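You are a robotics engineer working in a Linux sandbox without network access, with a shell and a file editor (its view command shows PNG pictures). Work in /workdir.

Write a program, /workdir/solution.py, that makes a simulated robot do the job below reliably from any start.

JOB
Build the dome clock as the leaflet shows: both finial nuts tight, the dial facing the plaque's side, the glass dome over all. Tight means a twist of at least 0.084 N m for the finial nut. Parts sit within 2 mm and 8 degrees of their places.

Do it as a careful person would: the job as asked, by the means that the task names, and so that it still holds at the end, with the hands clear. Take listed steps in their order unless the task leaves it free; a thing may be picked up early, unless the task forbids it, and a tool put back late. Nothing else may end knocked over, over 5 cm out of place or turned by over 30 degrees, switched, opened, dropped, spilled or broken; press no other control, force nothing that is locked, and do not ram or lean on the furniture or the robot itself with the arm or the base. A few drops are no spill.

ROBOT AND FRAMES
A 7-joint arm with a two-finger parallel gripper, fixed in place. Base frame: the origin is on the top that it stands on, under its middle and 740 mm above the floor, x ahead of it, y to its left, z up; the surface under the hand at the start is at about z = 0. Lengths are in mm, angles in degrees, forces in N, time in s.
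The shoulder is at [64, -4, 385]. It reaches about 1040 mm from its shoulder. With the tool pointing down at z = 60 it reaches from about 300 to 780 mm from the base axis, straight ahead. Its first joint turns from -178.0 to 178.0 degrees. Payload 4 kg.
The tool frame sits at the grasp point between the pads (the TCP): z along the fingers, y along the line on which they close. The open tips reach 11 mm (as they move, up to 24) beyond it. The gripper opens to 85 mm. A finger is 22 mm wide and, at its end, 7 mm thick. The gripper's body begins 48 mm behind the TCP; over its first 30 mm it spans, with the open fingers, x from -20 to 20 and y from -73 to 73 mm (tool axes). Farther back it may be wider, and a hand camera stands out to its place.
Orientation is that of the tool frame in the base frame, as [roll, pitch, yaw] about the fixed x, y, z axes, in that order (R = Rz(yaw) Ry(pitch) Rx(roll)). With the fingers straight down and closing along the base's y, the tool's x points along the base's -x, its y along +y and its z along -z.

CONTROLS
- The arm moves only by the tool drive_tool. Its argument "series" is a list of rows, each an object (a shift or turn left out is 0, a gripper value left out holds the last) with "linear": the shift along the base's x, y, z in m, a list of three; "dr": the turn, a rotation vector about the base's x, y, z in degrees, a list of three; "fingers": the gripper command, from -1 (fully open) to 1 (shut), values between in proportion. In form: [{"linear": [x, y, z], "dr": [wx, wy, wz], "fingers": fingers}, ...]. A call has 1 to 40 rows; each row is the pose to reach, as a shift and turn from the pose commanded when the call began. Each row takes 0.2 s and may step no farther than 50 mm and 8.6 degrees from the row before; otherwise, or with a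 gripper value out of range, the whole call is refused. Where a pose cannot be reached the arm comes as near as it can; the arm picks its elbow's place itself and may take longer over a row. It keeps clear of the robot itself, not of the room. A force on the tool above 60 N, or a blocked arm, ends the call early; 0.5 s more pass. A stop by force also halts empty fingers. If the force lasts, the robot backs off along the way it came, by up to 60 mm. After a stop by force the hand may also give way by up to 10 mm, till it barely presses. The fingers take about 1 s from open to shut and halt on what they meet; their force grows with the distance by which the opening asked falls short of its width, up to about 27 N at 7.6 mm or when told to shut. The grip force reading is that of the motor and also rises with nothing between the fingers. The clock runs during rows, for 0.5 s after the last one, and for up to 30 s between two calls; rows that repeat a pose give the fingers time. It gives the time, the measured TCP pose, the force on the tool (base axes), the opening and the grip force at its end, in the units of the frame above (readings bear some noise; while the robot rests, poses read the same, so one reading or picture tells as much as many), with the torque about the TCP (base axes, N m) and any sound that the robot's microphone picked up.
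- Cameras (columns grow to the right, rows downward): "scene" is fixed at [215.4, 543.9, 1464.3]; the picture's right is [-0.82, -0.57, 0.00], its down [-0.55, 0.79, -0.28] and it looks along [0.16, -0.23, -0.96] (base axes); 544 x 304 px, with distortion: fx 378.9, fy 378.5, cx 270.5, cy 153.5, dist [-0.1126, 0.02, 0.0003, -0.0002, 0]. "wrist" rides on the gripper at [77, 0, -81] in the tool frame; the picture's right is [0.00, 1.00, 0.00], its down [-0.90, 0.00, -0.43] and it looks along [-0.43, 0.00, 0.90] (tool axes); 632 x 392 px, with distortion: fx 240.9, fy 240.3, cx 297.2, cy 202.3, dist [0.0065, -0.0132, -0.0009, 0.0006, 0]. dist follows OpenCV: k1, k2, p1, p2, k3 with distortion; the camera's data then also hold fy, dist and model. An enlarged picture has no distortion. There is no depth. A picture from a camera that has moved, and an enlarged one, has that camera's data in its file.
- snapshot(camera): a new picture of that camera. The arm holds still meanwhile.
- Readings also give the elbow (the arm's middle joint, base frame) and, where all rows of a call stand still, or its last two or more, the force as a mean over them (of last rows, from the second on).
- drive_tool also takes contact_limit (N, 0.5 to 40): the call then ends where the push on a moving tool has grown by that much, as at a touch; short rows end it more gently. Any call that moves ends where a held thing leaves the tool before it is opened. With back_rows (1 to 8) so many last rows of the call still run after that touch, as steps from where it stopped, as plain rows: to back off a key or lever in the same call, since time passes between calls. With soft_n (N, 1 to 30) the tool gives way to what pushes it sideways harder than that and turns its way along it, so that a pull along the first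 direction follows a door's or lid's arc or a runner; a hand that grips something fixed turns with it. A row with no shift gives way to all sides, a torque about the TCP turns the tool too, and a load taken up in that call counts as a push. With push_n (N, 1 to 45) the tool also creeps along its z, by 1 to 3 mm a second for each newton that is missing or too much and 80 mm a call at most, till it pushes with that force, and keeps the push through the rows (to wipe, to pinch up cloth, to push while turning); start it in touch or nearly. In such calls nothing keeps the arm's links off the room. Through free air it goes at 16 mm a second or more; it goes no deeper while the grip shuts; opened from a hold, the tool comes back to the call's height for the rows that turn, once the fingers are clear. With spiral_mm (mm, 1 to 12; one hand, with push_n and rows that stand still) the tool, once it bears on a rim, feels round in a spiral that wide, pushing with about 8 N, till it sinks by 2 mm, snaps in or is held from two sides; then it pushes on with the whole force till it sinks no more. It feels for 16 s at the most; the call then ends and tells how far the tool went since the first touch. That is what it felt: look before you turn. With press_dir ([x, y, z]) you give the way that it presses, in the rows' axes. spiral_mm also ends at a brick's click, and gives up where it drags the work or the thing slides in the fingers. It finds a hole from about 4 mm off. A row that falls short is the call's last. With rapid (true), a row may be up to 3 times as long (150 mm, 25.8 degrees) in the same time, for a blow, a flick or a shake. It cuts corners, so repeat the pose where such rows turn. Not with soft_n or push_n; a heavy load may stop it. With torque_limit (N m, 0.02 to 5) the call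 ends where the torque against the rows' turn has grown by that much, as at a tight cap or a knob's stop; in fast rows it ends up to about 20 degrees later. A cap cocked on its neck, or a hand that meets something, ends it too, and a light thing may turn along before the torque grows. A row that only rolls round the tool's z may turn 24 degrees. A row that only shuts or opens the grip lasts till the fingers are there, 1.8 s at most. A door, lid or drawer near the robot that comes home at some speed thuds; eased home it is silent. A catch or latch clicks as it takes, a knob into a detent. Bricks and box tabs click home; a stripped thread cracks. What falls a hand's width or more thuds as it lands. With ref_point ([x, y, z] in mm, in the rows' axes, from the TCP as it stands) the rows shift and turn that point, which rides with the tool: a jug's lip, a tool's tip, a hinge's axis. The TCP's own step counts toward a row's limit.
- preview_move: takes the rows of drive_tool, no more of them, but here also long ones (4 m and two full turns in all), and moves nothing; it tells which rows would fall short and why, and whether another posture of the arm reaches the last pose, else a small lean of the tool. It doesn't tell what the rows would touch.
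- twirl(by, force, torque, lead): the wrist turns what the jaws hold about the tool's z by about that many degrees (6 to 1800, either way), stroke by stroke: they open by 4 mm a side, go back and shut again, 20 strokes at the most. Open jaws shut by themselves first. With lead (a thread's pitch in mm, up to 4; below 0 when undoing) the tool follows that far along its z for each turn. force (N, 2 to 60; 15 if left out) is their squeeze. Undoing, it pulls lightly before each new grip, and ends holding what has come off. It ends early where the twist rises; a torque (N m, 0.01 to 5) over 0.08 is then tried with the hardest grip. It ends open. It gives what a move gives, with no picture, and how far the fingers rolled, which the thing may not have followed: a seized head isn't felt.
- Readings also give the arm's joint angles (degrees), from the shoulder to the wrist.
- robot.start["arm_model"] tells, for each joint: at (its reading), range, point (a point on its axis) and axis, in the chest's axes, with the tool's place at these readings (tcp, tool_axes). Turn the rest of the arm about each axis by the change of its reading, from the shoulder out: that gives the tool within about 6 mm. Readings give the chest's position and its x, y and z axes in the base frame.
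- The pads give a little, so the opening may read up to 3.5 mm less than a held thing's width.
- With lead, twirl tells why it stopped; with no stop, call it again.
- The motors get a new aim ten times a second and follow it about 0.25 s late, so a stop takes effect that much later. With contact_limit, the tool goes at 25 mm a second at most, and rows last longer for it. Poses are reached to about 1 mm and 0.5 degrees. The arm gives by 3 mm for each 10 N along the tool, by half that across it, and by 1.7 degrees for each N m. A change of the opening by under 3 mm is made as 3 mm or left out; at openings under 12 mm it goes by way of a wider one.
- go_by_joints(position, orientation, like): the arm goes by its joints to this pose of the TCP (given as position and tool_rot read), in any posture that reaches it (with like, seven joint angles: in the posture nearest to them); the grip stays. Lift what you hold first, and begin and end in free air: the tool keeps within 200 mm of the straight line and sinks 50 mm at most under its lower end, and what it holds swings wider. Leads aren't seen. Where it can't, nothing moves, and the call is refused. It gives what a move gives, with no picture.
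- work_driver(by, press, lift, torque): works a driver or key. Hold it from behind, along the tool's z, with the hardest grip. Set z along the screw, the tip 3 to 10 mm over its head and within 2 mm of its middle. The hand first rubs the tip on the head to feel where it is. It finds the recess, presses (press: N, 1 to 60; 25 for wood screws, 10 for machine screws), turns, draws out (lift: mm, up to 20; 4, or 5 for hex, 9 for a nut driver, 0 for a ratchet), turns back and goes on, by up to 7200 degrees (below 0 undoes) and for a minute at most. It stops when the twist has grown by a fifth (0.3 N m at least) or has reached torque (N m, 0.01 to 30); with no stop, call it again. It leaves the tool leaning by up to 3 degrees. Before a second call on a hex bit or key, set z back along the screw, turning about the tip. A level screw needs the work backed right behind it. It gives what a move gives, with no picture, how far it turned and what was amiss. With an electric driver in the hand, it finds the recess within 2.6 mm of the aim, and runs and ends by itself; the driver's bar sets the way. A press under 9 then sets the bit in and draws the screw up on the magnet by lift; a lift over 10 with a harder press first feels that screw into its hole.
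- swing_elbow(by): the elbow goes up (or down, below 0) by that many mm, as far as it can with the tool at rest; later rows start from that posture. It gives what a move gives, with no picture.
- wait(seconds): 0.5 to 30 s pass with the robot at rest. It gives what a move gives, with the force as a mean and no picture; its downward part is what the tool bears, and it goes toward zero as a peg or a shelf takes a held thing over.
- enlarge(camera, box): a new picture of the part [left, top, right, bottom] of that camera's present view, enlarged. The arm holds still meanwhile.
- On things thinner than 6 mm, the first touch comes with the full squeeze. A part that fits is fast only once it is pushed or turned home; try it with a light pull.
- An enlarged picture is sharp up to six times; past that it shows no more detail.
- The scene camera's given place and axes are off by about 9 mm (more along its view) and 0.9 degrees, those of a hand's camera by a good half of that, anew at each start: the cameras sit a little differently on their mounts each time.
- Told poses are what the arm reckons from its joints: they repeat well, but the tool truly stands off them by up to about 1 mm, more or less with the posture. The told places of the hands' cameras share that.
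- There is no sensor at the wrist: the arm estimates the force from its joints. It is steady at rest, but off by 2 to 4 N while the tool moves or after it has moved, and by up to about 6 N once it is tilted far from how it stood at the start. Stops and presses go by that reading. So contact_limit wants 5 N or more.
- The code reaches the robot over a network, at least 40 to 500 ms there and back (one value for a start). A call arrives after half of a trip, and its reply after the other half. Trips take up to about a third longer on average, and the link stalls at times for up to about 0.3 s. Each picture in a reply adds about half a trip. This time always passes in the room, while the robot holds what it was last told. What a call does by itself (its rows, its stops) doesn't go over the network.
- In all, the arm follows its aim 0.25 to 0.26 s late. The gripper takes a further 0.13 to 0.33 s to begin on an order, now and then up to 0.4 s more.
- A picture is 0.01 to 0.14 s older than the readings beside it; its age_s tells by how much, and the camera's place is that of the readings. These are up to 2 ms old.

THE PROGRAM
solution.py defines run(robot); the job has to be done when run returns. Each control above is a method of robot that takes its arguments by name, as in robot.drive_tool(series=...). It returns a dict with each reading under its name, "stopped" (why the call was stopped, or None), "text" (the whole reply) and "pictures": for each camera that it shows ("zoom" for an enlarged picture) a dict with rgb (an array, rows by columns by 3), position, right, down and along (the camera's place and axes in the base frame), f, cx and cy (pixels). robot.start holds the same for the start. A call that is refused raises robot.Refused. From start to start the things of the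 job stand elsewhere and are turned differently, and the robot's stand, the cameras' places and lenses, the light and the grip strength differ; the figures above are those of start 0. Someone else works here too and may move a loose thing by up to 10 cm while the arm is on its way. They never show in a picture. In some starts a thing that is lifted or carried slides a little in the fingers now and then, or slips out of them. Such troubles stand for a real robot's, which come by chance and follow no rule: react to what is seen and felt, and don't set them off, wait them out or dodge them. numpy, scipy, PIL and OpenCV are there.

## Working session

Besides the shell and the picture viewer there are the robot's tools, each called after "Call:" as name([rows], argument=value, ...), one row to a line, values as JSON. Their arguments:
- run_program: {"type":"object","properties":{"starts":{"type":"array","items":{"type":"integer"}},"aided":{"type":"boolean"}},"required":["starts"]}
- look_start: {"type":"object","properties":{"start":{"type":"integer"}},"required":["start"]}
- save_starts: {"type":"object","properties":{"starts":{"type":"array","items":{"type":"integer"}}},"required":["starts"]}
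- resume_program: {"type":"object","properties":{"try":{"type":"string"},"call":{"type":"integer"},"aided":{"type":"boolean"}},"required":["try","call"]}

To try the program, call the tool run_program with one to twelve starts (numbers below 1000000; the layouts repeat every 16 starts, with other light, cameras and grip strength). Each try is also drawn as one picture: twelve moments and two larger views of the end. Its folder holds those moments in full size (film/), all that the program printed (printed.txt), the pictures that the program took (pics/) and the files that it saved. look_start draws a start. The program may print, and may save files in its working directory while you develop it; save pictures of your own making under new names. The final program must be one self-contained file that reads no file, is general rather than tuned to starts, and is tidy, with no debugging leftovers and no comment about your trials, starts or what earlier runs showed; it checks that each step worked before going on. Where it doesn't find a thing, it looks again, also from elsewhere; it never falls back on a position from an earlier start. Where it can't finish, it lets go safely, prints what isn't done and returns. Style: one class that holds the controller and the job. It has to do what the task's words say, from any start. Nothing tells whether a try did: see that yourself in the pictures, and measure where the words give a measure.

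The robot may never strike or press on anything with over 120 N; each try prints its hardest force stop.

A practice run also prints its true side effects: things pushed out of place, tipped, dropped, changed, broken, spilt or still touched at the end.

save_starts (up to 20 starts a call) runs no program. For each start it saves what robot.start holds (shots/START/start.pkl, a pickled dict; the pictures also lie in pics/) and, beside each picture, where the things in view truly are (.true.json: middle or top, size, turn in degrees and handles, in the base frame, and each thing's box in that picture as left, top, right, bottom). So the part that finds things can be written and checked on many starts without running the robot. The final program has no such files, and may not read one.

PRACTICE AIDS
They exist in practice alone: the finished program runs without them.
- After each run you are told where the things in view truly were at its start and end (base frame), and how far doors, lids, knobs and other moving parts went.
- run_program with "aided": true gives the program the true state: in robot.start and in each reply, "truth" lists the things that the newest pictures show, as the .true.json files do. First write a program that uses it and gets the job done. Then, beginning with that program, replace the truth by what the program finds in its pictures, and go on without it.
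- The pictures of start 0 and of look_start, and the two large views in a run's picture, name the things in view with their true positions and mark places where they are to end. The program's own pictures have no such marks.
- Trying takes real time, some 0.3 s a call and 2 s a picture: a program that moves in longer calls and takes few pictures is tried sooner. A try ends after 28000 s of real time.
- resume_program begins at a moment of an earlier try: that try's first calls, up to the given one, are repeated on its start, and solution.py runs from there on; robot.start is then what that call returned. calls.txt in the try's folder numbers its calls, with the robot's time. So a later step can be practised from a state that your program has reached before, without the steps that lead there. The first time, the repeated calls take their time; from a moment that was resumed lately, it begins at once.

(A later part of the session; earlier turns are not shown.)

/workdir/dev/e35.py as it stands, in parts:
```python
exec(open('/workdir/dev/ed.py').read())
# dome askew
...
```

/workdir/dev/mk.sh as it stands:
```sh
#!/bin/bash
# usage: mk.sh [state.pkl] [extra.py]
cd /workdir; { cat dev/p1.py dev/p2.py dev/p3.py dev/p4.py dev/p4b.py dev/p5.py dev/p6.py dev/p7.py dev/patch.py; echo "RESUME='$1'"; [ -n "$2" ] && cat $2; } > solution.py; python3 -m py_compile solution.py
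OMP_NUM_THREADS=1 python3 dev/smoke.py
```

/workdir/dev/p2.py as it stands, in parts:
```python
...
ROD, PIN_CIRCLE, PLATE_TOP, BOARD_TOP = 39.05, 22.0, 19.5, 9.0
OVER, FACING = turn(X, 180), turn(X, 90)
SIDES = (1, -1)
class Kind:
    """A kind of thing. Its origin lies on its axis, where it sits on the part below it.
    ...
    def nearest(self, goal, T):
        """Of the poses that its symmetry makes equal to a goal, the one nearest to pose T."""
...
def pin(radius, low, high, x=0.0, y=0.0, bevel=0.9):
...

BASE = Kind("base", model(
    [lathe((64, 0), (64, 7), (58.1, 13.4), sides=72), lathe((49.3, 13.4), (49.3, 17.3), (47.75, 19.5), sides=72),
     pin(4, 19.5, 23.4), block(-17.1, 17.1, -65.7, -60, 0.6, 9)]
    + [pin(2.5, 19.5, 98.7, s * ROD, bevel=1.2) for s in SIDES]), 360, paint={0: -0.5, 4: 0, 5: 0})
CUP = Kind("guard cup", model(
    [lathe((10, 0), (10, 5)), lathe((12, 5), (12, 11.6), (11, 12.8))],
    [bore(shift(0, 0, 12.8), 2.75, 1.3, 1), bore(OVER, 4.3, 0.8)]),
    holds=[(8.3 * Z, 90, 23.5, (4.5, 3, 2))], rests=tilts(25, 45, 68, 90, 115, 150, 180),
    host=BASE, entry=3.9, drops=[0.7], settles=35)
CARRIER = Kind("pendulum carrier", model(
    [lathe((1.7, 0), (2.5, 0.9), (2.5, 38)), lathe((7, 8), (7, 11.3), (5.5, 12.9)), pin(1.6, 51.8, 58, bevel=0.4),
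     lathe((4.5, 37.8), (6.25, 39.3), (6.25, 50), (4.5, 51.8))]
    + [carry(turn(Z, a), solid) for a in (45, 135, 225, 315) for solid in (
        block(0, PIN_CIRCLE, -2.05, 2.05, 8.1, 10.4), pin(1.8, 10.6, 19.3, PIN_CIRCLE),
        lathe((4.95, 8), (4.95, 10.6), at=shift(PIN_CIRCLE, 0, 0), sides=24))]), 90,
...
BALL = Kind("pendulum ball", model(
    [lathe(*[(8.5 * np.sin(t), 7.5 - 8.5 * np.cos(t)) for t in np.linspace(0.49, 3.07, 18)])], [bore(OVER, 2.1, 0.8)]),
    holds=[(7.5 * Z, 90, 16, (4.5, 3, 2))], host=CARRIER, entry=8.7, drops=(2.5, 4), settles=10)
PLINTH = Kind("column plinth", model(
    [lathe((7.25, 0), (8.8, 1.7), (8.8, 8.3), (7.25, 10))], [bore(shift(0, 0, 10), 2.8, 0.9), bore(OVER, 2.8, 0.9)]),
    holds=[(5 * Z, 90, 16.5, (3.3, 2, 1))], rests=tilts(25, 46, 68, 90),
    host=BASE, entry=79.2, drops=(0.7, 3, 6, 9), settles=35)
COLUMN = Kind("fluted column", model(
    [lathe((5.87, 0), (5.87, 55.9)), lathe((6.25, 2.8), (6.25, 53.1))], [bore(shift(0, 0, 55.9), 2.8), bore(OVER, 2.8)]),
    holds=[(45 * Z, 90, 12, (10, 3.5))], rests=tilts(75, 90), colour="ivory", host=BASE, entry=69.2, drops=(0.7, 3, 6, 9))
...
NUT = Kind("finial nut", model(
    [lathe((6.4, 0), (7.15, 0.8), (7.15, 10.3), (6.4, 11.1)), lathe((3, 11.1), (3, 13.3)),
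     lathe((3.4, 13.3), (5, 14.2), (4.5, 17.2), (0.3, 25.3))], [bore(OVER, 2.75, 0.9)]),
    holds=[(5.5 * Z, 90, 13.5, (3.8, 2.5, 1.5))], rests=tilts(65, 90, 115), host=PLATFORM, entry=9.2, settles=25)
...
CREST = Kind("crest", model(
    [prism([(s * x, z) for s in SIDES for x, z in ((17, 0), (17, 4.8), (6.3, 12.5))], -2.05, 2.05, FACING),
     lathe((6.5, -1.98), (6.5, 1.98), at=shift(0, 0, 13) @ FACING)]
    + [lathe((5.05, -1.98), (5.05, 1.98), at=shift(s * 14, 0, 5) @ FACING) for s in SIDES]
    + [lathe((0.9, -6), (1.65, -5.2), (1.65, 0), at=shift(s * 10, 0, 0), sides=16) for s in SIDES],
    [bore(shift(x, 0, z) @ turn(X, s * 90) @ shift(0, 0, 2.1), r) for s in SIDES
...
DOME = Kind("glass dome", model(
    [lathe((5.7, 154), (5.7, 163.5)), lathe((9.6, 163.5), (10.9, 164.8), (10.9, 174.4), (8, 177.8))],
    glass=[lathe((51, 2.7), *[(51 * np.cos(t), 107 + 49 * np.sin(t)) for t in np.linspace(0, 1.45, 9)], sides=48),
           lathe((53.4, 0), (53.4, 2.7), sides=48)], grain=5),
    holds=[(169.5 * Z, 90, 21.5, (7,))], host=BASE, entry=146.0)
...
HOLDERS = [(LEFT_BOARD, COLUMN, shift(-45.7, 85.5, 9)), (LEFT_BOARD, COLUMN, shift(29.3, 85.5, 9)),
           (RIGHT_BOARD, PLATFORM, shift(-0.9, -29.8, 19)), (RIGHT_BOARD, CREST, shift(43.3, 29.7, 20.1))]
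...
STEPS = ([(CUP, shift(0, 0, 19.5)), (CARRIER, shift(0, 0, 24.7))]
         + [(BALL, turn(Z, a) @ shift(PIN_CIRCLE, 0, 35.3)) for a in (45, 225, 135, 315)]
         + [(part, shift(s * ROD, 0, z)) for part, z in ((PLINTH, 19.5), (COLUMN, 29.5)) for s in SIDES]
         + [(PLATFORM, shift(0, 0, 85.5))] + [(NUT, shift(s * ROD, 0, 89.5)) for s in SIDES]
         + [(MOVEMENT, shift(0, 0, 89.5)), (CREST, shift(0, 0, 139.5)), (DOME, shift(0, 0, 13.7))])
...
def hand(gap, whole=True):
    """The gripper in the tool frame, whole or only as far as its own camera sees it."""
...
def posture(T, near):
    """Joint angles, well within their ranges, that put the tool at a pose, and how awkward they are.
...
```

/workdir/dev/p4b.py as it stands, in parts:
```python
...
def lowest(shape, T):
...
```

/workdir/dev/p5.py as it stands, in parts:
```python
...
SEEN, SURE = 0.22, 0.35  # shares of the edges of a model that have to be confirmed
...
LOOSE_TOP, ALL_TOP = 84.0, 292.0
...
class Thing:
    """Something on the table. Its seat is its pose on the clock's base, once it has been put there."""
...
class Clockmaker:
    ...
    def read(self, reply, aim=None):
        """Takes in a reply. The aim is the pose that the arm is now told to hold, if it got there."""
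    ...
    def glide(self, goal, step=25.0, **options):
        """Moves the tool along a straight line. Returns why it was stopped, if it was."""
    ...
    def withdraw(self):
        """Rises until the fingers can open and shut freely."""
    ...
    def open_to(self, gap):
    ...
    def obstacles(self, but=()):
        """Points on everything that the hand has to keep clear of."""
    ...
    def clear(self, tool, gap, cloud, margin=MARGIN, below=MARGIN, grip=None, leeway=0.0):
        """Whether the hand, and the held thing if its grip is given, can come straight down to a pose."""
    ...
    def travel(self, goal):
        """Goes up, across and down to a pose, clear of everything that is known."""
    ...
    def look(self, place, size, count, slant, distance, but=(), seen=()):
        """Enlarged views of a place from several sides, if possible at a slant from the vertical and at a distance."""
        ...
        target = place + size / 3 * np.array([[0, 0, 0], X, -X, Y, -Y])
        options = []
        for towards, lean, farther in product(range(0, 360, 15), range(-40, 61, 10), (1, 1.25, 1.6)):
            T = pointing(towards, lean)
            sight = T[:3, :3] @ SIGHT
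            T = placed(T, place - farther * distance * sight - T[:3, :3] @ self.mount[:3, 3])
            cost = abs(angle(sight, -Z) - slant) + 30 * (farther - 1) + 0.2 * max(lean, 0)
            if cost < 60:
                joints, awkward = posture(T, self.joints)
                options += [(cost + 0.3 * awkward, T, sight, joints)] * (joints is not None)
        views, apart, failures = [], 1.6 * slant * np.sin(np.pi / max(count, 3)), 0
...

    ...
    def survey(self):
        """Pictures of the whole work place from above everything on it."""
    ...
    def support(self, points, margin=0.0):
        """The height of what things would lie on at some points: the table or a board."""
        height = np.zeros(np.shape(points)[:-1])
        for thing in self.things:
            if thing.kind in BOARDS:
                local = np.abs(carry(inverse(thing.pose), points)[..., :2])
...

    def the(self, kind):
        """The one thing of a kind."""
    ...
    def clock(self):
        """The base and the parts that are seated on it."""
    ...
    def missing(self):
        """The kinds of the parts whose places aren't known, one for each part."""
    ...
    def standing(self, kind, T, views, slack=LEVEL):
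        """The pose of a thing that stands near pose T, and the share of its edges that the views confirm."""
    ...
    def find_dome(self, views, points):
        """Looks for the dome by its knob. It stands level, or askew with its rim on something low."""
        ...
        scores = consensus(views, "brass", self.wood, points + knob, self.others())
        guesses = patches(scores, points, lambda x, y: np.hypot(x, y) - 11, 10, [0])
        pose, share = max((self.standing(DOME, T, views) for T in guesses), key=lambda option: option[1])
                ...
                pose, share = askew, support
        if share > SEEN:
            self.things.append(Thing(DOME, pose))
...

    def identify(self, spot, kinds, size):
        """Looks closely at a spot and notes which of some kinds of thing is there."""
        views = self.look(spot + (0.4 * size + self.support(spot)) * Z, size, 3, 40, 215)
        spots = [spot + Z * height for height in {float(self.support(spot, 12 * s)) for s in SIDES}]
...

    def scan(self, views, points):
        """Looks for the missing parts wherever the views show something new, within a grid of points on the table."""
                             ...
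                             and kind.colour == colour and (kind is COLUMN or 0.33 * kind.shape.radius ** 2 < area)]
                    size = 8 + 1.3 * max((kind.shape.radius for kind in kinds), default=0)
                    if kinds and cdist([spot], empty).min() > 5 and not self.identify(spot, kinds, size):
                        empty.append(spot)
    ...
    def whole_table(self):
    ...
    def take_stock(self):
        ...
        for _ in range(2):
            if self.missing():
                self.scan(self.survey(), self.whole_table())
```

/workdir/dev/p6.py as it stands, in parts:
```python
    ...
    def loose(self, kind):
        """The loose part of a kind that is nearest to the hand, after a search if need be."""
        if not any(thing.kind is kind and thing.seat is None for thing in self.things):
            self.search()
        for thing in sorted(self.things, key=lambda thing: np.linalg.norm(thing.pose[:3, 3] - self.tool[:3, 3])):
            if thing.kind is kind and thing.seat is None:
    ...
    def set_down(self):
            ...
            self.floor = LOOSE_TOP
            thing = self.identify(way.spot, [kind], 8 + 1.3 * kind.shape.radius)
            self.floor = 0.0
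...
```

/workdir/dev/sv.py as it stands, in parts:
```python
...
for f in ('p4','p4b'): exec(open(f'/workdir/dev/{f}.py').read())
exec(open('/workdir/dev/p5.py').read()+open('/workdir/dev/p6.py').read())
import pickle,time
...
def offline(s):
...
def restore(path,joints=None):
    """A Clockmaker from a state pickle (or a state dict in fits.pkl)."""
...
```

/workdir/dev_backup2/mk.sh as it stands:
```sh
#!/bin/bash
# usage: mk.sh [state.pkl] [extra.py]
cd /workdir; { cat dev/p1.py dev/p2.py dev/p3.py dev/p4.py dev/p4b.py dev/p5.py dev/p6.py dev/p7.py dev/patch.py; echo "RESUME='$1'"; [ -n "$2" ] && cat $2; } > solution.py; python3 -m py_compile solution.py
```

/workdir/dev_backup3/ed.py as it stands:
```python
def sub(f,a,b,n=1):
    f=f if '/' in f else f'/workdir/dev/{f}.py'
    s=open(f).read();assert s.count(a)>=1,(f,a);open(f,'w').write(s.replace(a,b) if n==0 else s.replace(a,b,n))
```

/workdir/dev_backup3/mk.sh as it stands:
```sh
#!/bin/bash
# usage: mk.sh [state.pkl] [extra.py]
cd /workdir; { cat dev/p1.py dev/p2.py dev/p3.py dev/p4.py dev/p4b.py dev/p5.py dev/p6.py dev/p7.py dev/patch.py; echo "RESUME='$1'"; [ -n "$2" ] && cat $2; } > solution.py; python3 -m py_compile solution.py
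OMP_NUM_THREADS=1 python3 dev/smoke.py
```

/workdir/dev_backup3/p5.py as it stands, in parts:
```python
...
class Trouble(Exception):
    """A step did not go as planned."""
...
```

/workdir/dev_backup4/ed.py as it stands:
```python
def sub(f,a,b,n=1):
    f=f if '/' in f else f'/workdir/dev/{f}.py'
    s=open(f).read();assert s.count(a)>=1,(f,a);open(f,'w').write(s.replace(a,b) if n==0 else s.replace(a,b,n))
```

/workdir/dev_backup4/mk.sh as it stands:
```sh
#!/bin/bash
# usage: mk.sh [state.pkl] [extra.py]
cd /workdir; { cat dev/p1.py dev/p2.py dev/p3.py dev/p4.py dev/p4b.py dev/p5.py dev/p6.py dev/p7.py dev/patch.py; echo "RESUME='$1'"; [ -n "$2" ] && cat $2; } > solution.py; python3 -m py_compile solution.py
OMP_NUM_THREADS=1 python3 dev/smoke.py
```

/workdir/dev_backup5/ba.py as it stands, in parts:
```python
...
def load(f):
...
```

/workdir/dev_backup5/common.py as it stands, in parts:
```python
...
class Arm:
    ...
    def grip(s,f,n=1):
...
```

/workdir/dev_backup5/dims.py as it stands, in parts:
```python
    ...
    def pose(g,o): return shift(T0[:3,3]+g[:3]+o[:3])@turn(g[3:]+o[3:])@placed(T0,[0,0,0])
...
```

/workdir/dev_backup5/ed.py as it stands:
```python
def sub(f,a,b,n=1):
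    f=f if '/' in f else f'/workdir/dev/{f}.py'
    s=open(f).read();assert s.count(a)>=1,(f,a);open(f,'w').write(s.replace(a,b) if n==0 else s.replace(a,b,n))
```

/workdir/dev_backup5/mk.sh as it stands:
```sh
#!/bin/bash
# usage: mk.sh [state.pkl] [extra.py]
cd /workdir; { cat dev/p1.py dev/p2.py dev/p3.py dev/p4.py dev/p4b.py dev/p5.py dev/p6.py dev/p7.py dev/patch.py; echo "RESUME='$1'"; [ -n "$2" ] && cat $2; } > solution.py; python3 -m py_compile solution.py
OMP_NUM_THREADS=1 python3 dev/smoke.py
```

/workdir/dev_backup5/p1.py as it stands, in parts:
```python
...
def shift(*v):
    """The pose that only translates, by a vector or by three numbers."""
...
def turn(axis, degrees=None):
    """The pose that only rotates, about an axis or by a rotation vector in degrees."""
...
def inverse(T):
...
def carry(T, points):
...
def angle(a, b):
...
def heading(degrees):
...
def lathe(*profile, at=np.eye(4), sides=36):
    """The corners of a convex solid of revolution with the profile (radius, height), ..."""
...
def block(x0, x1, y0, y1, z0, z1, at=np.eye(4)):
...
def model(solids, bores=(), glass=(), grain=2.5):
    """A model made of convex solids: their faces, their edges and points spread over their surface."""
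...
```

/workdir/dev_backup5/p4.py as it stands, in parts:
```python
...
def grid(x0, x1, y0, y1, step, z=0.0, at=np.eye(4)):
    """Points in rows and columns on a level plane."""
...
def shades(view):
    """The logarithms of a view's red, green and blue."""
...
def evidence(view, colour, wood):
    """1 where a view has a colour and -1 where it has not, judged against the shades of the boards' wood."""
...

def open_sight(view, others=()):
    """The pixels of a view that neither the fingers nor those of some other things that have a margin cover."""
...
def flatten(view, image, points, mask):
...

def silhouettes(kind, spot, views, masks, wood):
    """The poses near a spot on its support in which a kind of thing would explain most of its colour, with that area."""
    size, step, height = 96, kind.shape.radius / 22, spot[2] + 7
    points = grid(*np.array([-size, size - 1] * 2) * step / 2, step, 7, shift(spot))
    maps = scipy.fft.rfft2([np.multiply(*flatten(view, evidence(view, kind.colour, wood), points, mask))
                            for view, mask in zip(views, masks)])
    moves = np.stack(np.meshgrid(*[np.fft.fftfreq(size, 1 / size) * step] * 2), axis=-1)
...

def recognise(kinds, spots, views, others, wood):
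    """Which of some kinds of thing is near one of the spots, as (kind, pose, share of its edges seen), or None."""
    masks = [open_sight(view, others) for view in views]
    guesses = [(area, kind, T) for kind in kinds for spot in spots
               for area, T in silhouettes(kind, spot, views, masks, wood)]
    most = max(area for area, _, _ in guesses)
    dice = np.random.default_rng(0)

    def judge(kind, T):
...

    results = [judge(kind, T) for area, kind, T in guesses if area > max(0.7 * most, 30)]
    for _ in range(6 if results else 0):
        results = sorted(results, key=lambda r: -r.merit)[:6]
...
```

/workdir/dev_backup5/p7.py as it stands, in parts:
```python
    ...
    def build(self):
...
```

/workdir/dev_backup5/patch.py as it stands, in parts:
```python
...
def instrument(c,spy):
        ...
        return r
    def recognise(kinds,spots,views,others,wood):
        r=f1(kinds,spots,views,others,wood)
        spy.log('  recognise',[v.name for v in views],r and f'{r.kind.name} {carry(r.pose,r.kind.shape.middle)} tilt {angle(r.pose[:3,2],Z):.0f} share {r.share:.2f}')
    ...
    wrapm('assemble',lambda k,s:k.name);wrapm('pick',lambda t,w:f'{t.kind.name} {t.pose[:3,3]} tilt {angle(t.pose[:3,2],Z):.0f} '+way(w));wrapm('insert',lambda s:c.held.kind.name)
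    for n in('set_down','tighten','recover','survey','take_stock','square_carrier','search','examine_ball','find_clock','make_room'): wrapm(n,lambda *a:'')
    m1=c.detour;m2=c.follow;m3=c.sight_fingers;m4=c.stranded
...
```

View /workdir/pics/t.png

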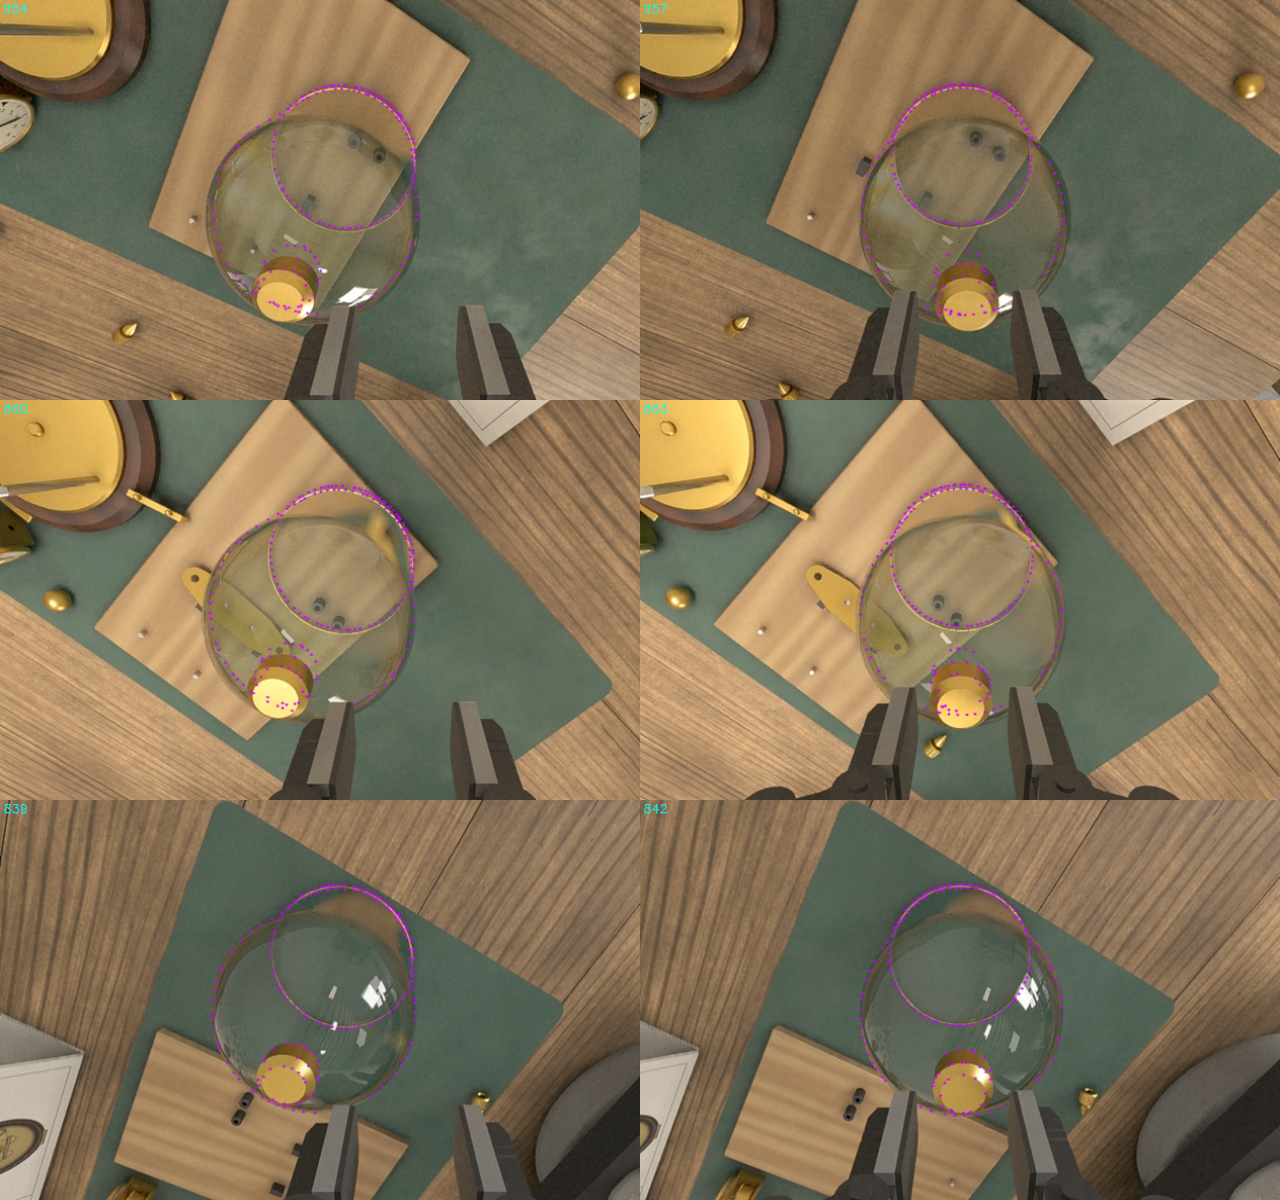

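```bash
cd /workdir && cat >> dev/sv.py <<'E'
def picviews(run,a,b,c):
    out=[]
    for n in range(a,b+1):
        for f in glob.glob(f'/workdir/runs/{run}*/pics/{n:03d}_zoom.png'):
            v=load(f,c.correction);v.blockers=[(hand(85,False),v.told@inverse(c.mount),.8)];out.append(v)
    return out
E
cat > dev/t54.py <<'E'
exec(open('/workdir/dev/sv.py').read())
f0=fit
def fit(shape,T,views,*a,**k):
    r=f0(shape,T,views,*a,**k);S.append(r[1]);return r
for s,a,b,tr in((130,865,920,'340 140 103 t6'),(135,1575,1626,'257 -46 95 t8'),(141,981,1035,'641 210 103 t6'),(142,640,695,'349 -77 96 t8'),(132,972,1026,'380 -74 98 t0'),(137,884,937,'373 12 98 t0')):
    c=restore(f'/workdir/runs/028_start{s}/'+[f'state_{n}.pkl' for n in range(a,0,-1) if os.path.exists(f'/workdir/runs/028_start{s}/state_{n}.pkl')][0])
    c.things=[t for t in c.things if t.kind is not DOME];c.held=None;V=picviews(f'028_start{s}',a,b,c);S=[];t0=time.time()
    c.find_dome(V,c.whole_table());t=c.things[-1]
    print(s,len(V),tr,'|',t.kind.name,carry(t.pose,t.kind.shape.middle),f'{angle(t.pose[:3,2],Z):.1f} {time.time()-t0:.0f}s',np.array(S))
for s in range(16,32):
    c,d=offline(s);S=[];c.find_dome(d.views,c.whole_table());t=c.things[-1]
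    print(s,t.kind.name,carry(t.pose,t.kind.shape.middle),f'{angle(t.pose[:3,2],Z):.1f}',np.array(S[:3]),f'{max(S[3:]):.2f}')
E
python3 dev/t54.py
```

```text
130 11 340 140 103 t6 | glass dome [326.47  -7.88  88.9 ] 0.0 1s [0.38 0.13 0.06 0.38 0.29 0.15 0.09 0.09 0.07 0.15 0.1  0.1  0.08 0.08 0.1  0.11 0.09 0.15 0.13 0.12 0.11]
135 9 257 -46 95 t8 | glass dome [ 195.23 -124.3    88.91] 0.0 1s [0.08 0.3  0.08 0.09 0.08 0.06 0.09 0.07 0.07 0.08 0.07 0.09 0.09 0.09 0.09 0.09 0.07 0.07 0.07 0.07 0.07]
141 9 641 210 103 t6 | glass dome [823.51 206.81  88.9 ] 0.0 1s [0.49 0.05 0.06 0.5  0.51 0.2  0.15 0.21 0.15 0.17 0.12 0.15 0.14 0.2  0.15 0.36 0.3  0.28 0.23 0.2  0.12]
142 11 349 -77 96 t8 | glass dome [347.61 -76.78  95.92] 8.2 2s [0.11 0.31 0.06 0.12 0.11 0.1  0.08 0.24 0.24 0.38 0.37 0.21 0.13 0.12 0.09 0.09 0.08 0.11 0.09 0.11 0.1 ]
132 29 380 -74 98 t0 | glass dome [380.73 -74.45  98.32] 0.2 2s [0.19 0.09 0.06 0.48 0.48 0.21 0.2  0.21 0.19 0.21 0.18 0.17 0.16 0.17 0.15 0.19 0.16 0.2  0.19 0.22 0.18]
137 24 373 12 98 t0 | glass dome [377.73  12.13  97.98] 0.6 3s [0.25 0.06 0.07 0.33 0.34 0.16 0.16 0.2  0.2  0.2  0.17 0.18 0.18 0.15 0.14 0.19 0.16 0.19 0.18 0.2  0.17]
16 glass dome [ 303.45 -210.51   88.89] 0.0 [0.4  0.09 0.1 ] 0.39
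17 glass dome [239.51 -62.9   88.91] 0.0 [0.51 0.08 0.15] 0.53
18 glass dome [326.74  -7.8   88.9 ] 0.0 [0.55 0.08 0.1 ] 0.55
19 glass dome [ 260.64 -114.96   88.9 ] 0.0 [0.56 0.09 0.16] 0.53
20 glass dome [ 216.69 -157.07   90.59] 0.3 [0.53 0.11 0.1 ] 0.58
21 glass dome [ 285.91 -242.61   88.9 ] 0.0 [0.38 0.12 0.19] 0.40
22 glass dome [ 240.52 -147.99   88.91] 0.0 [0.55 0.13 0.12] 0.50
23 glass dome [ 195.2  -125.74   88.91] 0.0 [0.52 0.12 0.19] 0.52
24 glass dome [ 140.9  -223.53   88.91] 0.0 [0.56 0.08 0.09] 0.56
25 glass dome [ 250.79 -114.15   88.9 ] 0.0 [0.56 0.2  0.12] 0.49
26 glass dome [855.79 196.36  88.9 ] 0.0 [0.39 0.09 0.08] 0.35
27 glass dome [ 276.04 -157.09   88.9 ] 0.0 [0.43 0.09 0.11] 0.42
28 glass dome [225.59  37.46  88.9 ] 1.1 [0.45 0.12 0.09] 0.50
29 glass dome [825.9  206.33  88.9 ] 0.0 [0.47 0.08 0.11] 0.49
30 glass dome [ 251.01 -134.64   90.27] 0.2 [0.52 0.15 0.  ] 0.56
31 glass dome [ 228.55 -218.97   89.73] 0.1 [0.45 0.19 0.14] 0.56
```

```bash
cd /workdir && for s in 130 135 141 142 132 137; do echo $s $(ls runs/028_start$s/pics | grep zoom.png | sed 's/_.*//' | sort -n | tail -75 | tr '\n' ' '); done; tail -3 runs/028_start130/calls.txt; tail -22 runs/028_start130/log.txt | head -3 | cut -c1-100
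```

```text
130 1022 1023 1024 1027 1028 1029 1030 1033 1034 1035 1036 1044 1045 1046 1047 1051 1052 1053 1054 1057 1058 1059 1060 1063 1064 1065 1066 1069 1070 1071 1072 1076 1077 1078 1079 1082 1083 1084 1085 1088 1089 1090 1091 1098 1099 1100 1101 1105 1106 1107 1108 1112 1113 1114 1115 1118 1119 1120 1121 1124 1125 1126 1127 1131 1132 1133 1134 1137 1138 1139 1140 1143 1144 1145 1146
135 1741 1742 1743 1746 1747 1748 1749 1752 1753 1754 1755 1762 1763 1764 1765 1769 1770 1771 1772 1775 1776 1777 1778 1781 1782 1783 1784 1788 1789 1790 1791 1796 1797 1798 1799 1802 1803 1804 1805 1808 1809 1810 1811 1818 1819 1820 1821 1825 1826 1827 1828 1831 1832 1833 1834 1837 1838 1839 1840 1843 1844 1845 1846 1850 1851 1852 1853 1856 1857 1858 1859 1862 1863 1864 1865
141 1139 1140 1141 1144 1145 1146 1147 1151 1152 1153 1154 1161 1162 1163 1164 1167 1168 1169 1170 1173 1174 1175 1176 1180 1181 1182 1183 1188 1189 1190 1191 1194 1195 1196 1197 1200 1201 1202 1203 1207 1208 1209 1210 1217 1218 1219 1220 1223 1224 1225 1226 1229 1230 1231 1232 1236 1237 1238 1239 1243 1244 1245 1246 1249 1250 1251 1252 1255 1256 1257 1258 1262 1263 1264 1265
142 792 793 794 797 798 799 800 803 804 805 806 814 815 816 817 821 822 823 824 827 828 829 830 833 834 835 836 840 841 842 843 847 848 849 850 853 854 855 856 859 860 861 862 870 871 872 873 877 878 879 880 883 884 885 886 889 890 891 892 896 897 898 899 903 904 905 906 909 910 911 912 915 916 917 918
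132 953 956 962 963 964 965 970 971 972 973 976 977 978 979 982 983 984 985 989 990 991 992 996 997 998 999 1002 1003 1004 1005 1008 1009 1010 1011 1019 1022 1026 1029 1032 1037 1044 1045 1046 1047 1051 1052 1053 1054 1057 1058 1059 1060 1063 1064 1065 1066 1070 1071 1072 1073 1077 1078 1079 1080 1083 1084 1085 1086 1089 1090 1091 1092 1098 1101 1106
137 859 867 868 869 870 873 874 875 876 879 880 881 882 885 886 887 888 892 893 894 895 900 901 902 903 906 907 908 909 912 913 914 915 923 926 931 936 939 942 947 952 953 954 955 960 961 962 963 966 967 968 969 972 973 974 975 979 980 981 982 986 987 988 989 992 993 994 995 998 999 1000 1001 1009 1012 1017
1080 1767.0 s enlarge
1081 1767.0 s enlarge
1082 1767.1 s enlarge
[1072]  . drive 3  [328.2, 351.7, 340.2] [180.0, 0.0, -179.7] F [-0.1, 0.0, 1.7] g 85.2 q [52, 22, -
[1077]  . go_by 0  [353.6, 99.4, 339.9] [179.9, 0.1, -179.8] F [-1.3, -1.2, 1.4] g 85.2 q [24, 5, 6,
[1078]  . drive 3  [353.8, 99.9, 339.8] [180.0, 0.0, -179.7] F [-1.3, -1.2, 1.4] g 85.2 q [24, 5, 5,
```

```bash
cd /workdir && sed -i "s/for s,a,b,tr in(.*/for s,a,b,tr in((130,1098,1146,'340 140 103 t6'),(135,1818,1865,'257 -46 95 t8'),(141,1217,1265,'641 210 103 t6'),(142,870,918,'349 -77 96 t8'),(132,1044,1092,'380 -74 98 t0'),(137,952,1001,'373 12 98 t0')):/; s/^for s in range(16,32)/for s in range(16,16)/" dev/t54.py && python3 dev/t54.py
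```

```text
130 32 340 140 103 t6 | glass dome [340.08 140.38 103.01] 5.6 2s [0.14 0.   0.   0.26 0.27 0.11 0.1  0.09 0.11 0.11 0.13 0.32 0.31 0.4  0.42 0.24 0.19 0.11 0.13 0.1  0.1 ]
135 32 257 -46 95 t8 | glass dome [255.86 -45.96  95.35] 7.7 2s [0.11 0.09 0.   0.14 0.12 0.09 0.08 0.27 0.23 0.31 0.31 0.17 0.15 0.12 0.11 0.11 0.11 0.13 0.12 0.1  0.11]
141 32 641 210 103 t6 | glass dome [640.95 209.87 102.38] 5.5 2s [0.15 0.06 0.08 0.18 0.14 0.11 0.11 0.09 0.11 0.09 0.12 0.12 0.11 0.17 0.17 0.42 0.41 0.28 0.28 0.12 0.13]
142 32 349 -77 96 t8 | glass dome [347.66 -76.78  95.64] 8.0 2s [0.2  0.   0.   0.22 0.16 0.15 0.12 0.21 0.15 0.46 0.46 0.21 0.16 0.15 0.12 0.16 0.15 0.18 0.16 0.16 0.14]
132 32 380 -74 98 t0 | glass dome [381.14 -73.89  88.9 ] 0.0 1s [0.   0.28 0.   0.   0.   0.   0.11 0.   0.1  0.   0.12 0.   0.11 0.   0.12 0.   0.13 0.   0.14 0.   0.14]
137 32 373 12 98 t0 | glass dome [372.73  10.89  98.07] 0.1 2s [0.24 0.11 0.   0.41 0.45 0.18 0.2  0.19 0.18 0.24 0.24 0.15 0.13 0.14 0.16 0.14 0.15 0.22 0.2  0.2  0.18]
```

```bash
cd /workdir && cat > dev/e36.py <<'E'
exec(open('/workdir/dev/ed.py').read())
s=open('/workdir/dev/p5.py').read();a=s.index('        guesses = patches(scores, points, lambda x, y: np.hypot(x, y) - 11');b=s.index('        if share > SEEN:',a)
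sub('p5',s[a:b],'''        options = []
        for T in patches(scores, points, lambda x, y: np.hypot(x, y) - 11, 10, [0]):
            options += [self.standing(DOME, shift(Z * height) @ T, views) for height in (0, BOARD_TOP)]
            for degrees in range(0, 360, 45):
                askew = shift(knob + 9 * Z) @ T @ turn(heading(degrees), 7) @ shift(-knob)
                pose, share = self.standing(DOME, askew, views, (30, 30, 10, 5, 5, 0.1))
                options.append((pose, share * (angle(pose[:3, 2], Z) > 2)))
        pose, share = max(options, key=lambda option: option[1])
''')
sub('p6','''            if self.missing():
                self.withdraw()
                self.open_to(85)
                self.floor = 200.0 if DOME in self.missing() else LOOSE_TOP
''','''            if self.missing() and DOME not in self.missing():
                self.withdraw()
                self.open_to(85)
                self.floor = LOOSE_TOP
''')
E
python3 dev/e36.py; sed -i "s/^for s in range(16,16)/for s in range(16,32)/; s/,np.array(S))/,f'{max(S):.2f}')/; s/np.array(S\[:3\]),f'{max(S\[3:\]):.2f}'/np.array(S[:2]),f'{max(S[2:]):.2f}'/" dev/t54.py; python3 dev/t54.py
```

```text
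130 32 340 140 103 t6 | glass dome [340.08 140.44 103.04] 5.6 1s 0.43
135 32 257 -46 95 t8 | glass dome [255.86 -45.96  95.34] 7.7 1s 0.37
141 32 641 210 103 t6 | glass dome [640.97 209.82 102.47] 5.5 2s 0.41
142 32 349 -77 96 t8 | glass dome [347.63 -76.81  95.59] 8.0 1s 0.46
132 32 380 -74 98 t0 | glass dome [380.87 -74.55  97.91] 0.0 1s 0.46
137 32 373 12 98 t0 | glass dome [372.46  10.76  97.91] 0.0 2s 0.46
16 glass dome [ 303.45 -210.51   88.89] 0.0 [0.4  0.29] 0.26
17 glass dome [239.51 -62.9   88.91] 0.0 [0.51 0.28] 0.29
18 glass dome [326.74  -7.8   88.9 ] 0.0 [0.55 0.25] 0.36
19 glass dome [ 260.64 -114.96   88.9 ] 0.0 [0.56 0.26] 0.54
20 glass dome [ 215.92 -157.37   88.91] 0.0 [0.53 0.28] 0.40
21 glass dome [ 285.91 -242.61   88.9 ] 0.0 [0.38 0.2 ] 0.26
22 glass dome [ 240.52 -147.99   88.91] 0.0 [0.55 0.3 ] 0.38
23 glass dome [ 195.2  -125.74   88.91] 0.0 [0.52 0.25] 0.44
24 glass dome [ 140.9  -223.53   88.91] 0.0 [0.56 0.32] 0.35
25 glass dome [ 250.79 -114.15   88.9 ] 0.0 [0.56 0.3 ] 0.47
26 glass dome [855.79 196.36  88.9 ] 0.0 [0.39 0.2 ] 0.35
27 glass dome [ 276.04 -157.09   88.9 ] 0.0 [0.43 0.19] 0.21
28 glass dome [225.91  39.3   88.89] 0.0 [0.45 0.28] 0.43
29 glass dome [825.9  206.33  88.9 ] 0.0 [0.47 0.3 ] 0.37
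30 glass dome [ 250.53 -134.6    88.9 ] 0.0 [0.52 0.29] 0.42
31 glass dome [ 228.75 -218.93   88.9 ] 0.0 [0.45 0.27] 0.40
```

```bash
cd /workdir && cat > dev/e37.py <<'E'
exec(open('/workdir/dev/ed.py').read())
sub('p2','''BASE = Kind("base", model(
    [lathe((64, 0), (64, 7), (58.1, 13.4), sides=72), lathe((49.3, 13.4), (49.3, 17.3), (47.75, 19.5), sides=72),
     pin(4, 19.5, 23.4), block(-17.1, 17.1, -65.7, -60, 0.6, 9)]
    + [pin(2.5, 19.5, 98.7, s * ROD, bevel=1.2) for s in SIDES]), 360, paint={0: -0.5, 4: 0, 5: 0})
''','''POSTS = [pin(4, PLATE_TOP, 23.4)] + [pin(2.5, PLATE_TOP, 98.7, s * ROD, bevel=1.2) for s in SIDES]
BASE = Kind("base", model(
    [lathe((64, 0), (64, 7), (58.1, 13.4), sides=72), lathe((49.3, 13.4), (49.3, 17.3), (47.75, PLATE_TOP), sides=72),
     block(-17.1, 17.1, -65.7, -60, 0.6, 9)] + POSTS), 360)
''')
sub('p4','''def open_sight(view''','''def relief(view):
    """1 where a view shows edges or curved surfaces and -1 where it shows a plain surface."""
    scale = view.f / view.pose[2, 3]
    slope = np.hypot(*np.gradient(cv2.GaussianBlur(shades(view)[..., 1], (0, 0), 0.4 * scale))) * scale
    return np.clip(cv2.GaussianBlur(np.minimum(slope / 0.03, 3), (0, 0), scale) - 1, -1, 1)


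def open_sight(view''')
sub('p4','''def silhouettes(kind, spot, views, masks, wood):
    """The poses near a spot on its support in which a kind of thing would explain most of its colour, with that area."""''','''def silhouettes(kind, spot, views, layers):
    """The poses near a spot on its support in which a kind of thing would explain the most evidence, with that area.

    For each view there is a layer: the evidence that a pixel belongs to a part, and the mask of the pixels that count.
    """''')
sub('p4','''    maps = scipy.fft.rfft2([np.multiply(*flatten(view, evidence(view, kind.colour, wood), points, mask))
                            for view, mask in zip(views, masks)])''','''    maps = scipy.fft.rfft2([np.multiply(*flatten(view, image, points, mask)) for view, (image, mask) in zip(views, layers)])''')
sub('p4','''def recognise(kinds, spots, views, others, wood):
    """Which of some kinds of thing is near one of the spots, as (kind, pose, share of its edges seen), or None."""
    masks = [open_sight(view, others) for view in views]
    guesses = [(area, kind, T) for kind in kinds for spot in spots
               for area, T in silhouettes(kind, spot, views, masks, wood)]
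    most = max(area for area, _, _ in guesses)
''','''def recognise(kinds, spots, views, layers, others, hints):
    """The kind, the pose and the share of edges seen of the likeliest thing near some spots. Hints are kinds with poses."""
    guesses = [(area, kind, T) for kind in kinds for spot in spots for area, T in silhouettes(kind, spot, views, layers)]
    guesses.sort(key=lambda guess: -guess[0])
''')
sub('p4','''    results = [judge(kind, T) for area, kind, T in guesses if area > max(0.7 * most, 30)]
''','''    results = [judge(kind, T) for area, kind, T in guesses[:60] if area > max(0.7 * guesses[0][0], 30)]
    results += [judge(kind, T) for kind, T in hints]
''')
sub('p5','''        """The height of what things would lie on at some points: the table or a board."""
        height = np.zeros(np.shape(points)[:-1])
        for thing in self.things:
''','''        """The height of what things would lie on at some points: the table, a board or the plate of the clock's base."""
        height = np.zeros(np.shape(points)[:-1])
        for thing in self.things:
            if thing.kind is BASE:
                height[np.linalg.norm((points - thing.pose[:3, 3])[..., :2], axis=-1) < 47 + margin] = PLATE_TOP
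''')
s=open('/workdir/dev/p5.py').read();a=s.index('    def identify(');b=s.index('    def scan(',a)
sub('p5',s[a:b],'''    def admit(self, kinds, spots, views, layers, enough):
        """Notes which of some kinds of thing the views show near some spots, if any, and returns it."""
        hints = [(kind, thing.pose @ at) for board, kind, at in HOLDERS for thing in self.things
                 if thing.kind is board and kind in kinds and cdist([carry(thing.pose, at[:3, 3])], spots).min() < 30]
        found = len(views) > 1 and recognise(kinds, spots, views, layers, self.others(), hints)
        if found and found.share > max(enough, 0.31 * (found.kind is COLUMN)):
            if found.kind in (BALL, PLINTH, COLUMN) and found.pose[2, 2] < 0:
                found.pose = found.pose @ shift(2 * found.kind.shape.middle) @ OVER
            self.things.append(Thing(found.kind, found.pose))
            return self.things[-1]

    def identify(self, spot, kinds):
        """Looks closely at a spot and notes which of some kinds of thing, all of one colour, is there."""
        size = 8 + 1.3 * max(kind.shape.radius for kind in kinds)
        views = self.look(spot * [1, 1, 0] + (0.4 * size + self.support(spot)) * Z, size, 3, 40, 215)
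        spots = [spot + Z * height for height in {float(self.support(spot, 12 * s)) for s in SIDES}]
        layers = [(evidence(view, kinds[0].colour, self.wood), open_sight(view, self.others())) for view in views]
        return self.admit(kinds, spots, views, layers, SEEN)

    def scan_plate(self):
        """Looks for the missing parts on the plate of the clock's base, against which only their relief shows."""
        base, kinds = self.the(BASE), [kind for kind in dict.fromkeys(self.missing()) if kind is not DOME]
        views = self.look(carry(base.pose, 28 * Z), 58, 6, 35, 230, but=self.clock())
        others = self.others(base) + [(model(POSTS), base.pose, 1.0)]
        plate = [(model([lathe((46, PLATE_TOP - 0.1), (46, PLATE_TOP))]), base.pose, 0.01)]
        layers = [(relief(view), open_sight(view, others) * (1 - open_sight(view, plate))) for view in views]
        if kinds:
            self.admit(kinds, grid(-36, 37, -36, 37, 18, PLATE_TOP, base.pose).reshape(-1, 3), views, layers, SURE - 0.05)

''')
sub('p5','''                    size = 8 + 1.3 * max((kind.shape.radius for kind in kinds), default=0)
                    if kinds and cdist([spot], empty).min() > 5 and not self.identify(spot, kinds, size):''','''                    if kinds and cdist([spot], empty).min() > 5 and not self.identify(spot, kinds):''')
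sub('p5','spot * [1, 1, 0] + (0.4','spot + (0.4')
sub('p6','self.identify(way.spot, [kind], 8 + 1.3 * kind.shape.radius)','self.identify(way.spot, [kind])')
sub('p6','''            self.scan(self.survey(), self.whole_table())

    def lose''','''            self.scan(self.survey(), self.whole_table())
        if self.missing():
            self.scan_plate()

    def lose''')
sub('p6','''        """The loose part of a kind that is nearest to the hand, after a search if need be."""''','''        """A loose part of a kind, after a search if need be: one that lies on the clock, else the nearest."""''')
sub('p6','''key=lambda thing: np.linalg.norm(thing.pose[:3, 3] - self.tool[:3, 3])):''','''key=lambda thing: (self.support(thing.pose[:3, 3]) < PLATE_TOP,
                                                            np.linalg.norm(thing.pose[:3, 3] - self.tool[:3, 3]))):''')
sub('patch','''    def recognise(kinds,spots,views,others,wood):
        r=f1(kinds,spots,views,others,wood)''','''    def recognise(kinds,spots,views,*a):
        r=f1(kinds,spots,views,*a)''')
sub('patch',"'find_clock','make_room')","'find_clock','make_room','scan_plate')")
E
python3 dev/e37.py; cat > dev/x_plate.py <<'E'
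def main(c):
    spy=c.robot;rng=np.random.default_rng(int(abs(c.tool[0,3]*977+c.lens['f']*1000)))
    todo=list(PLATE_KINDS);ins=c.insert
    def insert(seat):
        kind=c.held.kind;thing=c.held
        if kind not in todo: return ins(seat)
        todo.remove(kind);base=c.the(BASE).pose;cloud=c.obstacles();opts=[]
        for _ in range(400):
            q=carry(base,rng.uniform(22,40)*heading(rng.uniform(0,360))+Z*(19.5+rng.uniform(8,45)))
            T=turn(Z,rng.uniform(0,360))@c.aim;P=T@c.grip.hold
            T=shift(q-carry(P,kind.shape.middle)*[1,1,0]-Z*lowest(kind.shape,P))@T
            if posture(T,c.joints)[0] is not None and c.clear(T,c.gap+14,cloud,3,3,grip=c.grip): opts.append(T)
            if len(opts)>2: break
        if not opts: spy.log('DROPTEST no room',kind.name);return ins(seat)
        T=min(opts,key=lambda T:T[2,3]);c.travel(shift(Z*20)@T);c.glide(T,5)
        spy.log('DROPTEST drop',kind.name,carry(inverse(base),thing.pose[:3,3]));g=c.gap+14;c.held=c.grip=None;c.open_to(g);c.lose(thing)
        c.withdraw();c.open_to(85);c.scan_plate()
        spy.log('DROPTEST truth',[(carry(inverse(base),t['centre']).round(1),t['tilt']) for t in spy.truth if kind.name.split()[-1]==t['name'].split()[-1] and np.linalg.norm((t['centre']-base[:3,3])[:2])<90],
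                'found',[(carry(inverse(base)@t.pose,kind.shape.middle).round(1),round(angle(t.pose[:3,2],Z))) for t in c.things[-1:] if t.kind is kind and kind not in c.missing()])
        raise Trouble('test drop')
    c.insert=insert
    if not RESUME: return c.build()
    steps=STEPS[len(c.clock())-1:]
    if c.held or c.lost: c.attempt(c.recover)
    while steps and c.attempt(c.assemble,*steps[0]): steps.pop(0)
    c.attempt(c.retire);print('left',len(steps))
PLATE_KINDS=[CUP,CARRIER,BALL,PLINTH,COLUMN,NUT,CREST]
E
ls runs/027_start118/state_9* runs/027_start118/state_10*; dev/lg 027_start118 965 1060 '==|TROU' 120
```

```text
runs/027_start118/state_914.pkl
runs/027_start118/state_929.pkl
runs/027_start118/state_943.pkl
runs/027_start118/state_957.pkl
runs/027_start118/state_972.pkl
runs/027_start118/state_973.pkl
[972] == insert fluted column cpu 204
[973] !! TROUBLE in insert the fluted column slipped out of the fingers
[973] !! TROUBLE in assemble the fluted column slipped out of the fingers
[973] == recover cpu 205
[973] == assemble fluted column cpu 205
[973] == search cpu 205
[989] == survey cpu 206ls: cannot access 'runs/027_start118/state_10*': No such file or directory
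```

```bash
cd /workdir && bash dev/mk.sh /workdir/runs/027_start118/state_973.pkl dev/x_plate.py
```

```text
(no output)
```

Call:
resume_program(try="027_start118", call=973, aided=true)

```text
start 118: the program ran to its end; ended at 4927 s after 1816 calls; force stops 0; side effects: none; picture: runs/029_start118/film.png
truly, at the start (base frame, mm): dome clock base middle [566.0, 101.0, 50.0], turned -134.0 degrees; guard cup middle [719.0, 129.0, 11.0], turned -43.0 degrees; pendulum carrier middle [518.0, 354.0, 29.0], turned 139.0 degrees; pendulum ball middle [776.0, 391.0, 8.0], turned 124.0 degrees; pendulum ball middle [764.0, 353.0, 8.0], turned -13.0 degrees; pendulum ball middle [530.0, 340.0, 8.0], turned 45.0 degrees; pendulum ball middle [627.0, 432.0, 8.0], turned 117.0 degrees; column plinth middle [653.0, 271.0, 14.0], turned -10.0 degrees; fluted column middle [774.0, 237.0, 37.0], turned -135.0 degrees; column plinth middle [450.0, 363.0, 5.0], turned 168.0 degrees; fluted column middle [721.0, 184.0, 37.0], turned -135.0 degrees; clock platform middle [325.0, 52.0, 25.0], turned -131.0 degrees; dome clock movement middle [680.0, 59.0, 27.0], turned -21.0 degrees; dial crest middle [341.0, -20.0, 27.0], turned -131.0 degrees; glass dome middle [241.0, -147.0, 89.0], turned -40.0 degrees; finial nut middle [475.0, 295.0, 7.0], turned -122.0 degrees
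truly, at the end (base frame, mm): dome clock base middle [566.0, 101.0, 50.0], turned -134.0 degrees; guard cup middle [567.0, 100.0, 27.0], turned 73.0 degrees; pendulum carrier middle [567.0, 100.0, 54.0], turned 136.0 degrees; pendulum ball middle [568.0, 78.0, 44.0], turned -106.0 degrees; pendulum ball middle [589.0, 101.0, 44.0], turned 86.0 degrees; column plinth middle [539.0, 73.0, 25.0], turned -37.0 degrees; fluted column middle [540.0, 73.0, 58.0], turned 19.0 degrees; column plinth middle [594.0, 128.0, 25.0], turned 149.0 degrees; fluted column middle [594.0, 129.0, 58.0], turned -111.0 degrees; clock platform middle [567.0, 100.0, 91.0], turned -135.0 degrees; dome clock movement middle [680.0, 59.0, 27.0], turned -21.0 degrees; dial crest middle [341.0, -20.0, 27.0], turned -131.0 degrees; glass dome middle [241.0, -147.0, 89.0], turned -40.0 degrees; finial nut middle [475.0, 295.0, 7.0], turned -122.0 degrees; finial nut middle [561.0, 138.0, 33.0], turned -105.0 degrees; pendulum parts board middle [682.0, 265.0, 13.0], turned -135.0 degrees
A mishap: test drop.
A mishap: the finial nut slipped out of the fingers.
A mishap: test drop.
A mishap: the finial nut is no longer where it was.
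A mishap: the finial nut is no longer where it was.
A mishap: the finial nut is no longer where it was.
A mishap: the finial nut is no longer where it was.
A mishap: the finial nut is no longer where it was.
A mishap: the finial nut is no longer where it was.
A mishap: the finial nut is no longer where it was.
A mishap: the finial nut is no longer where it was.
A mishap: the finial nut is no longer where it was.
A mishap: the finial nut is no longer where it was.
left 5
MB 239 calls 2789 cpu 491
```

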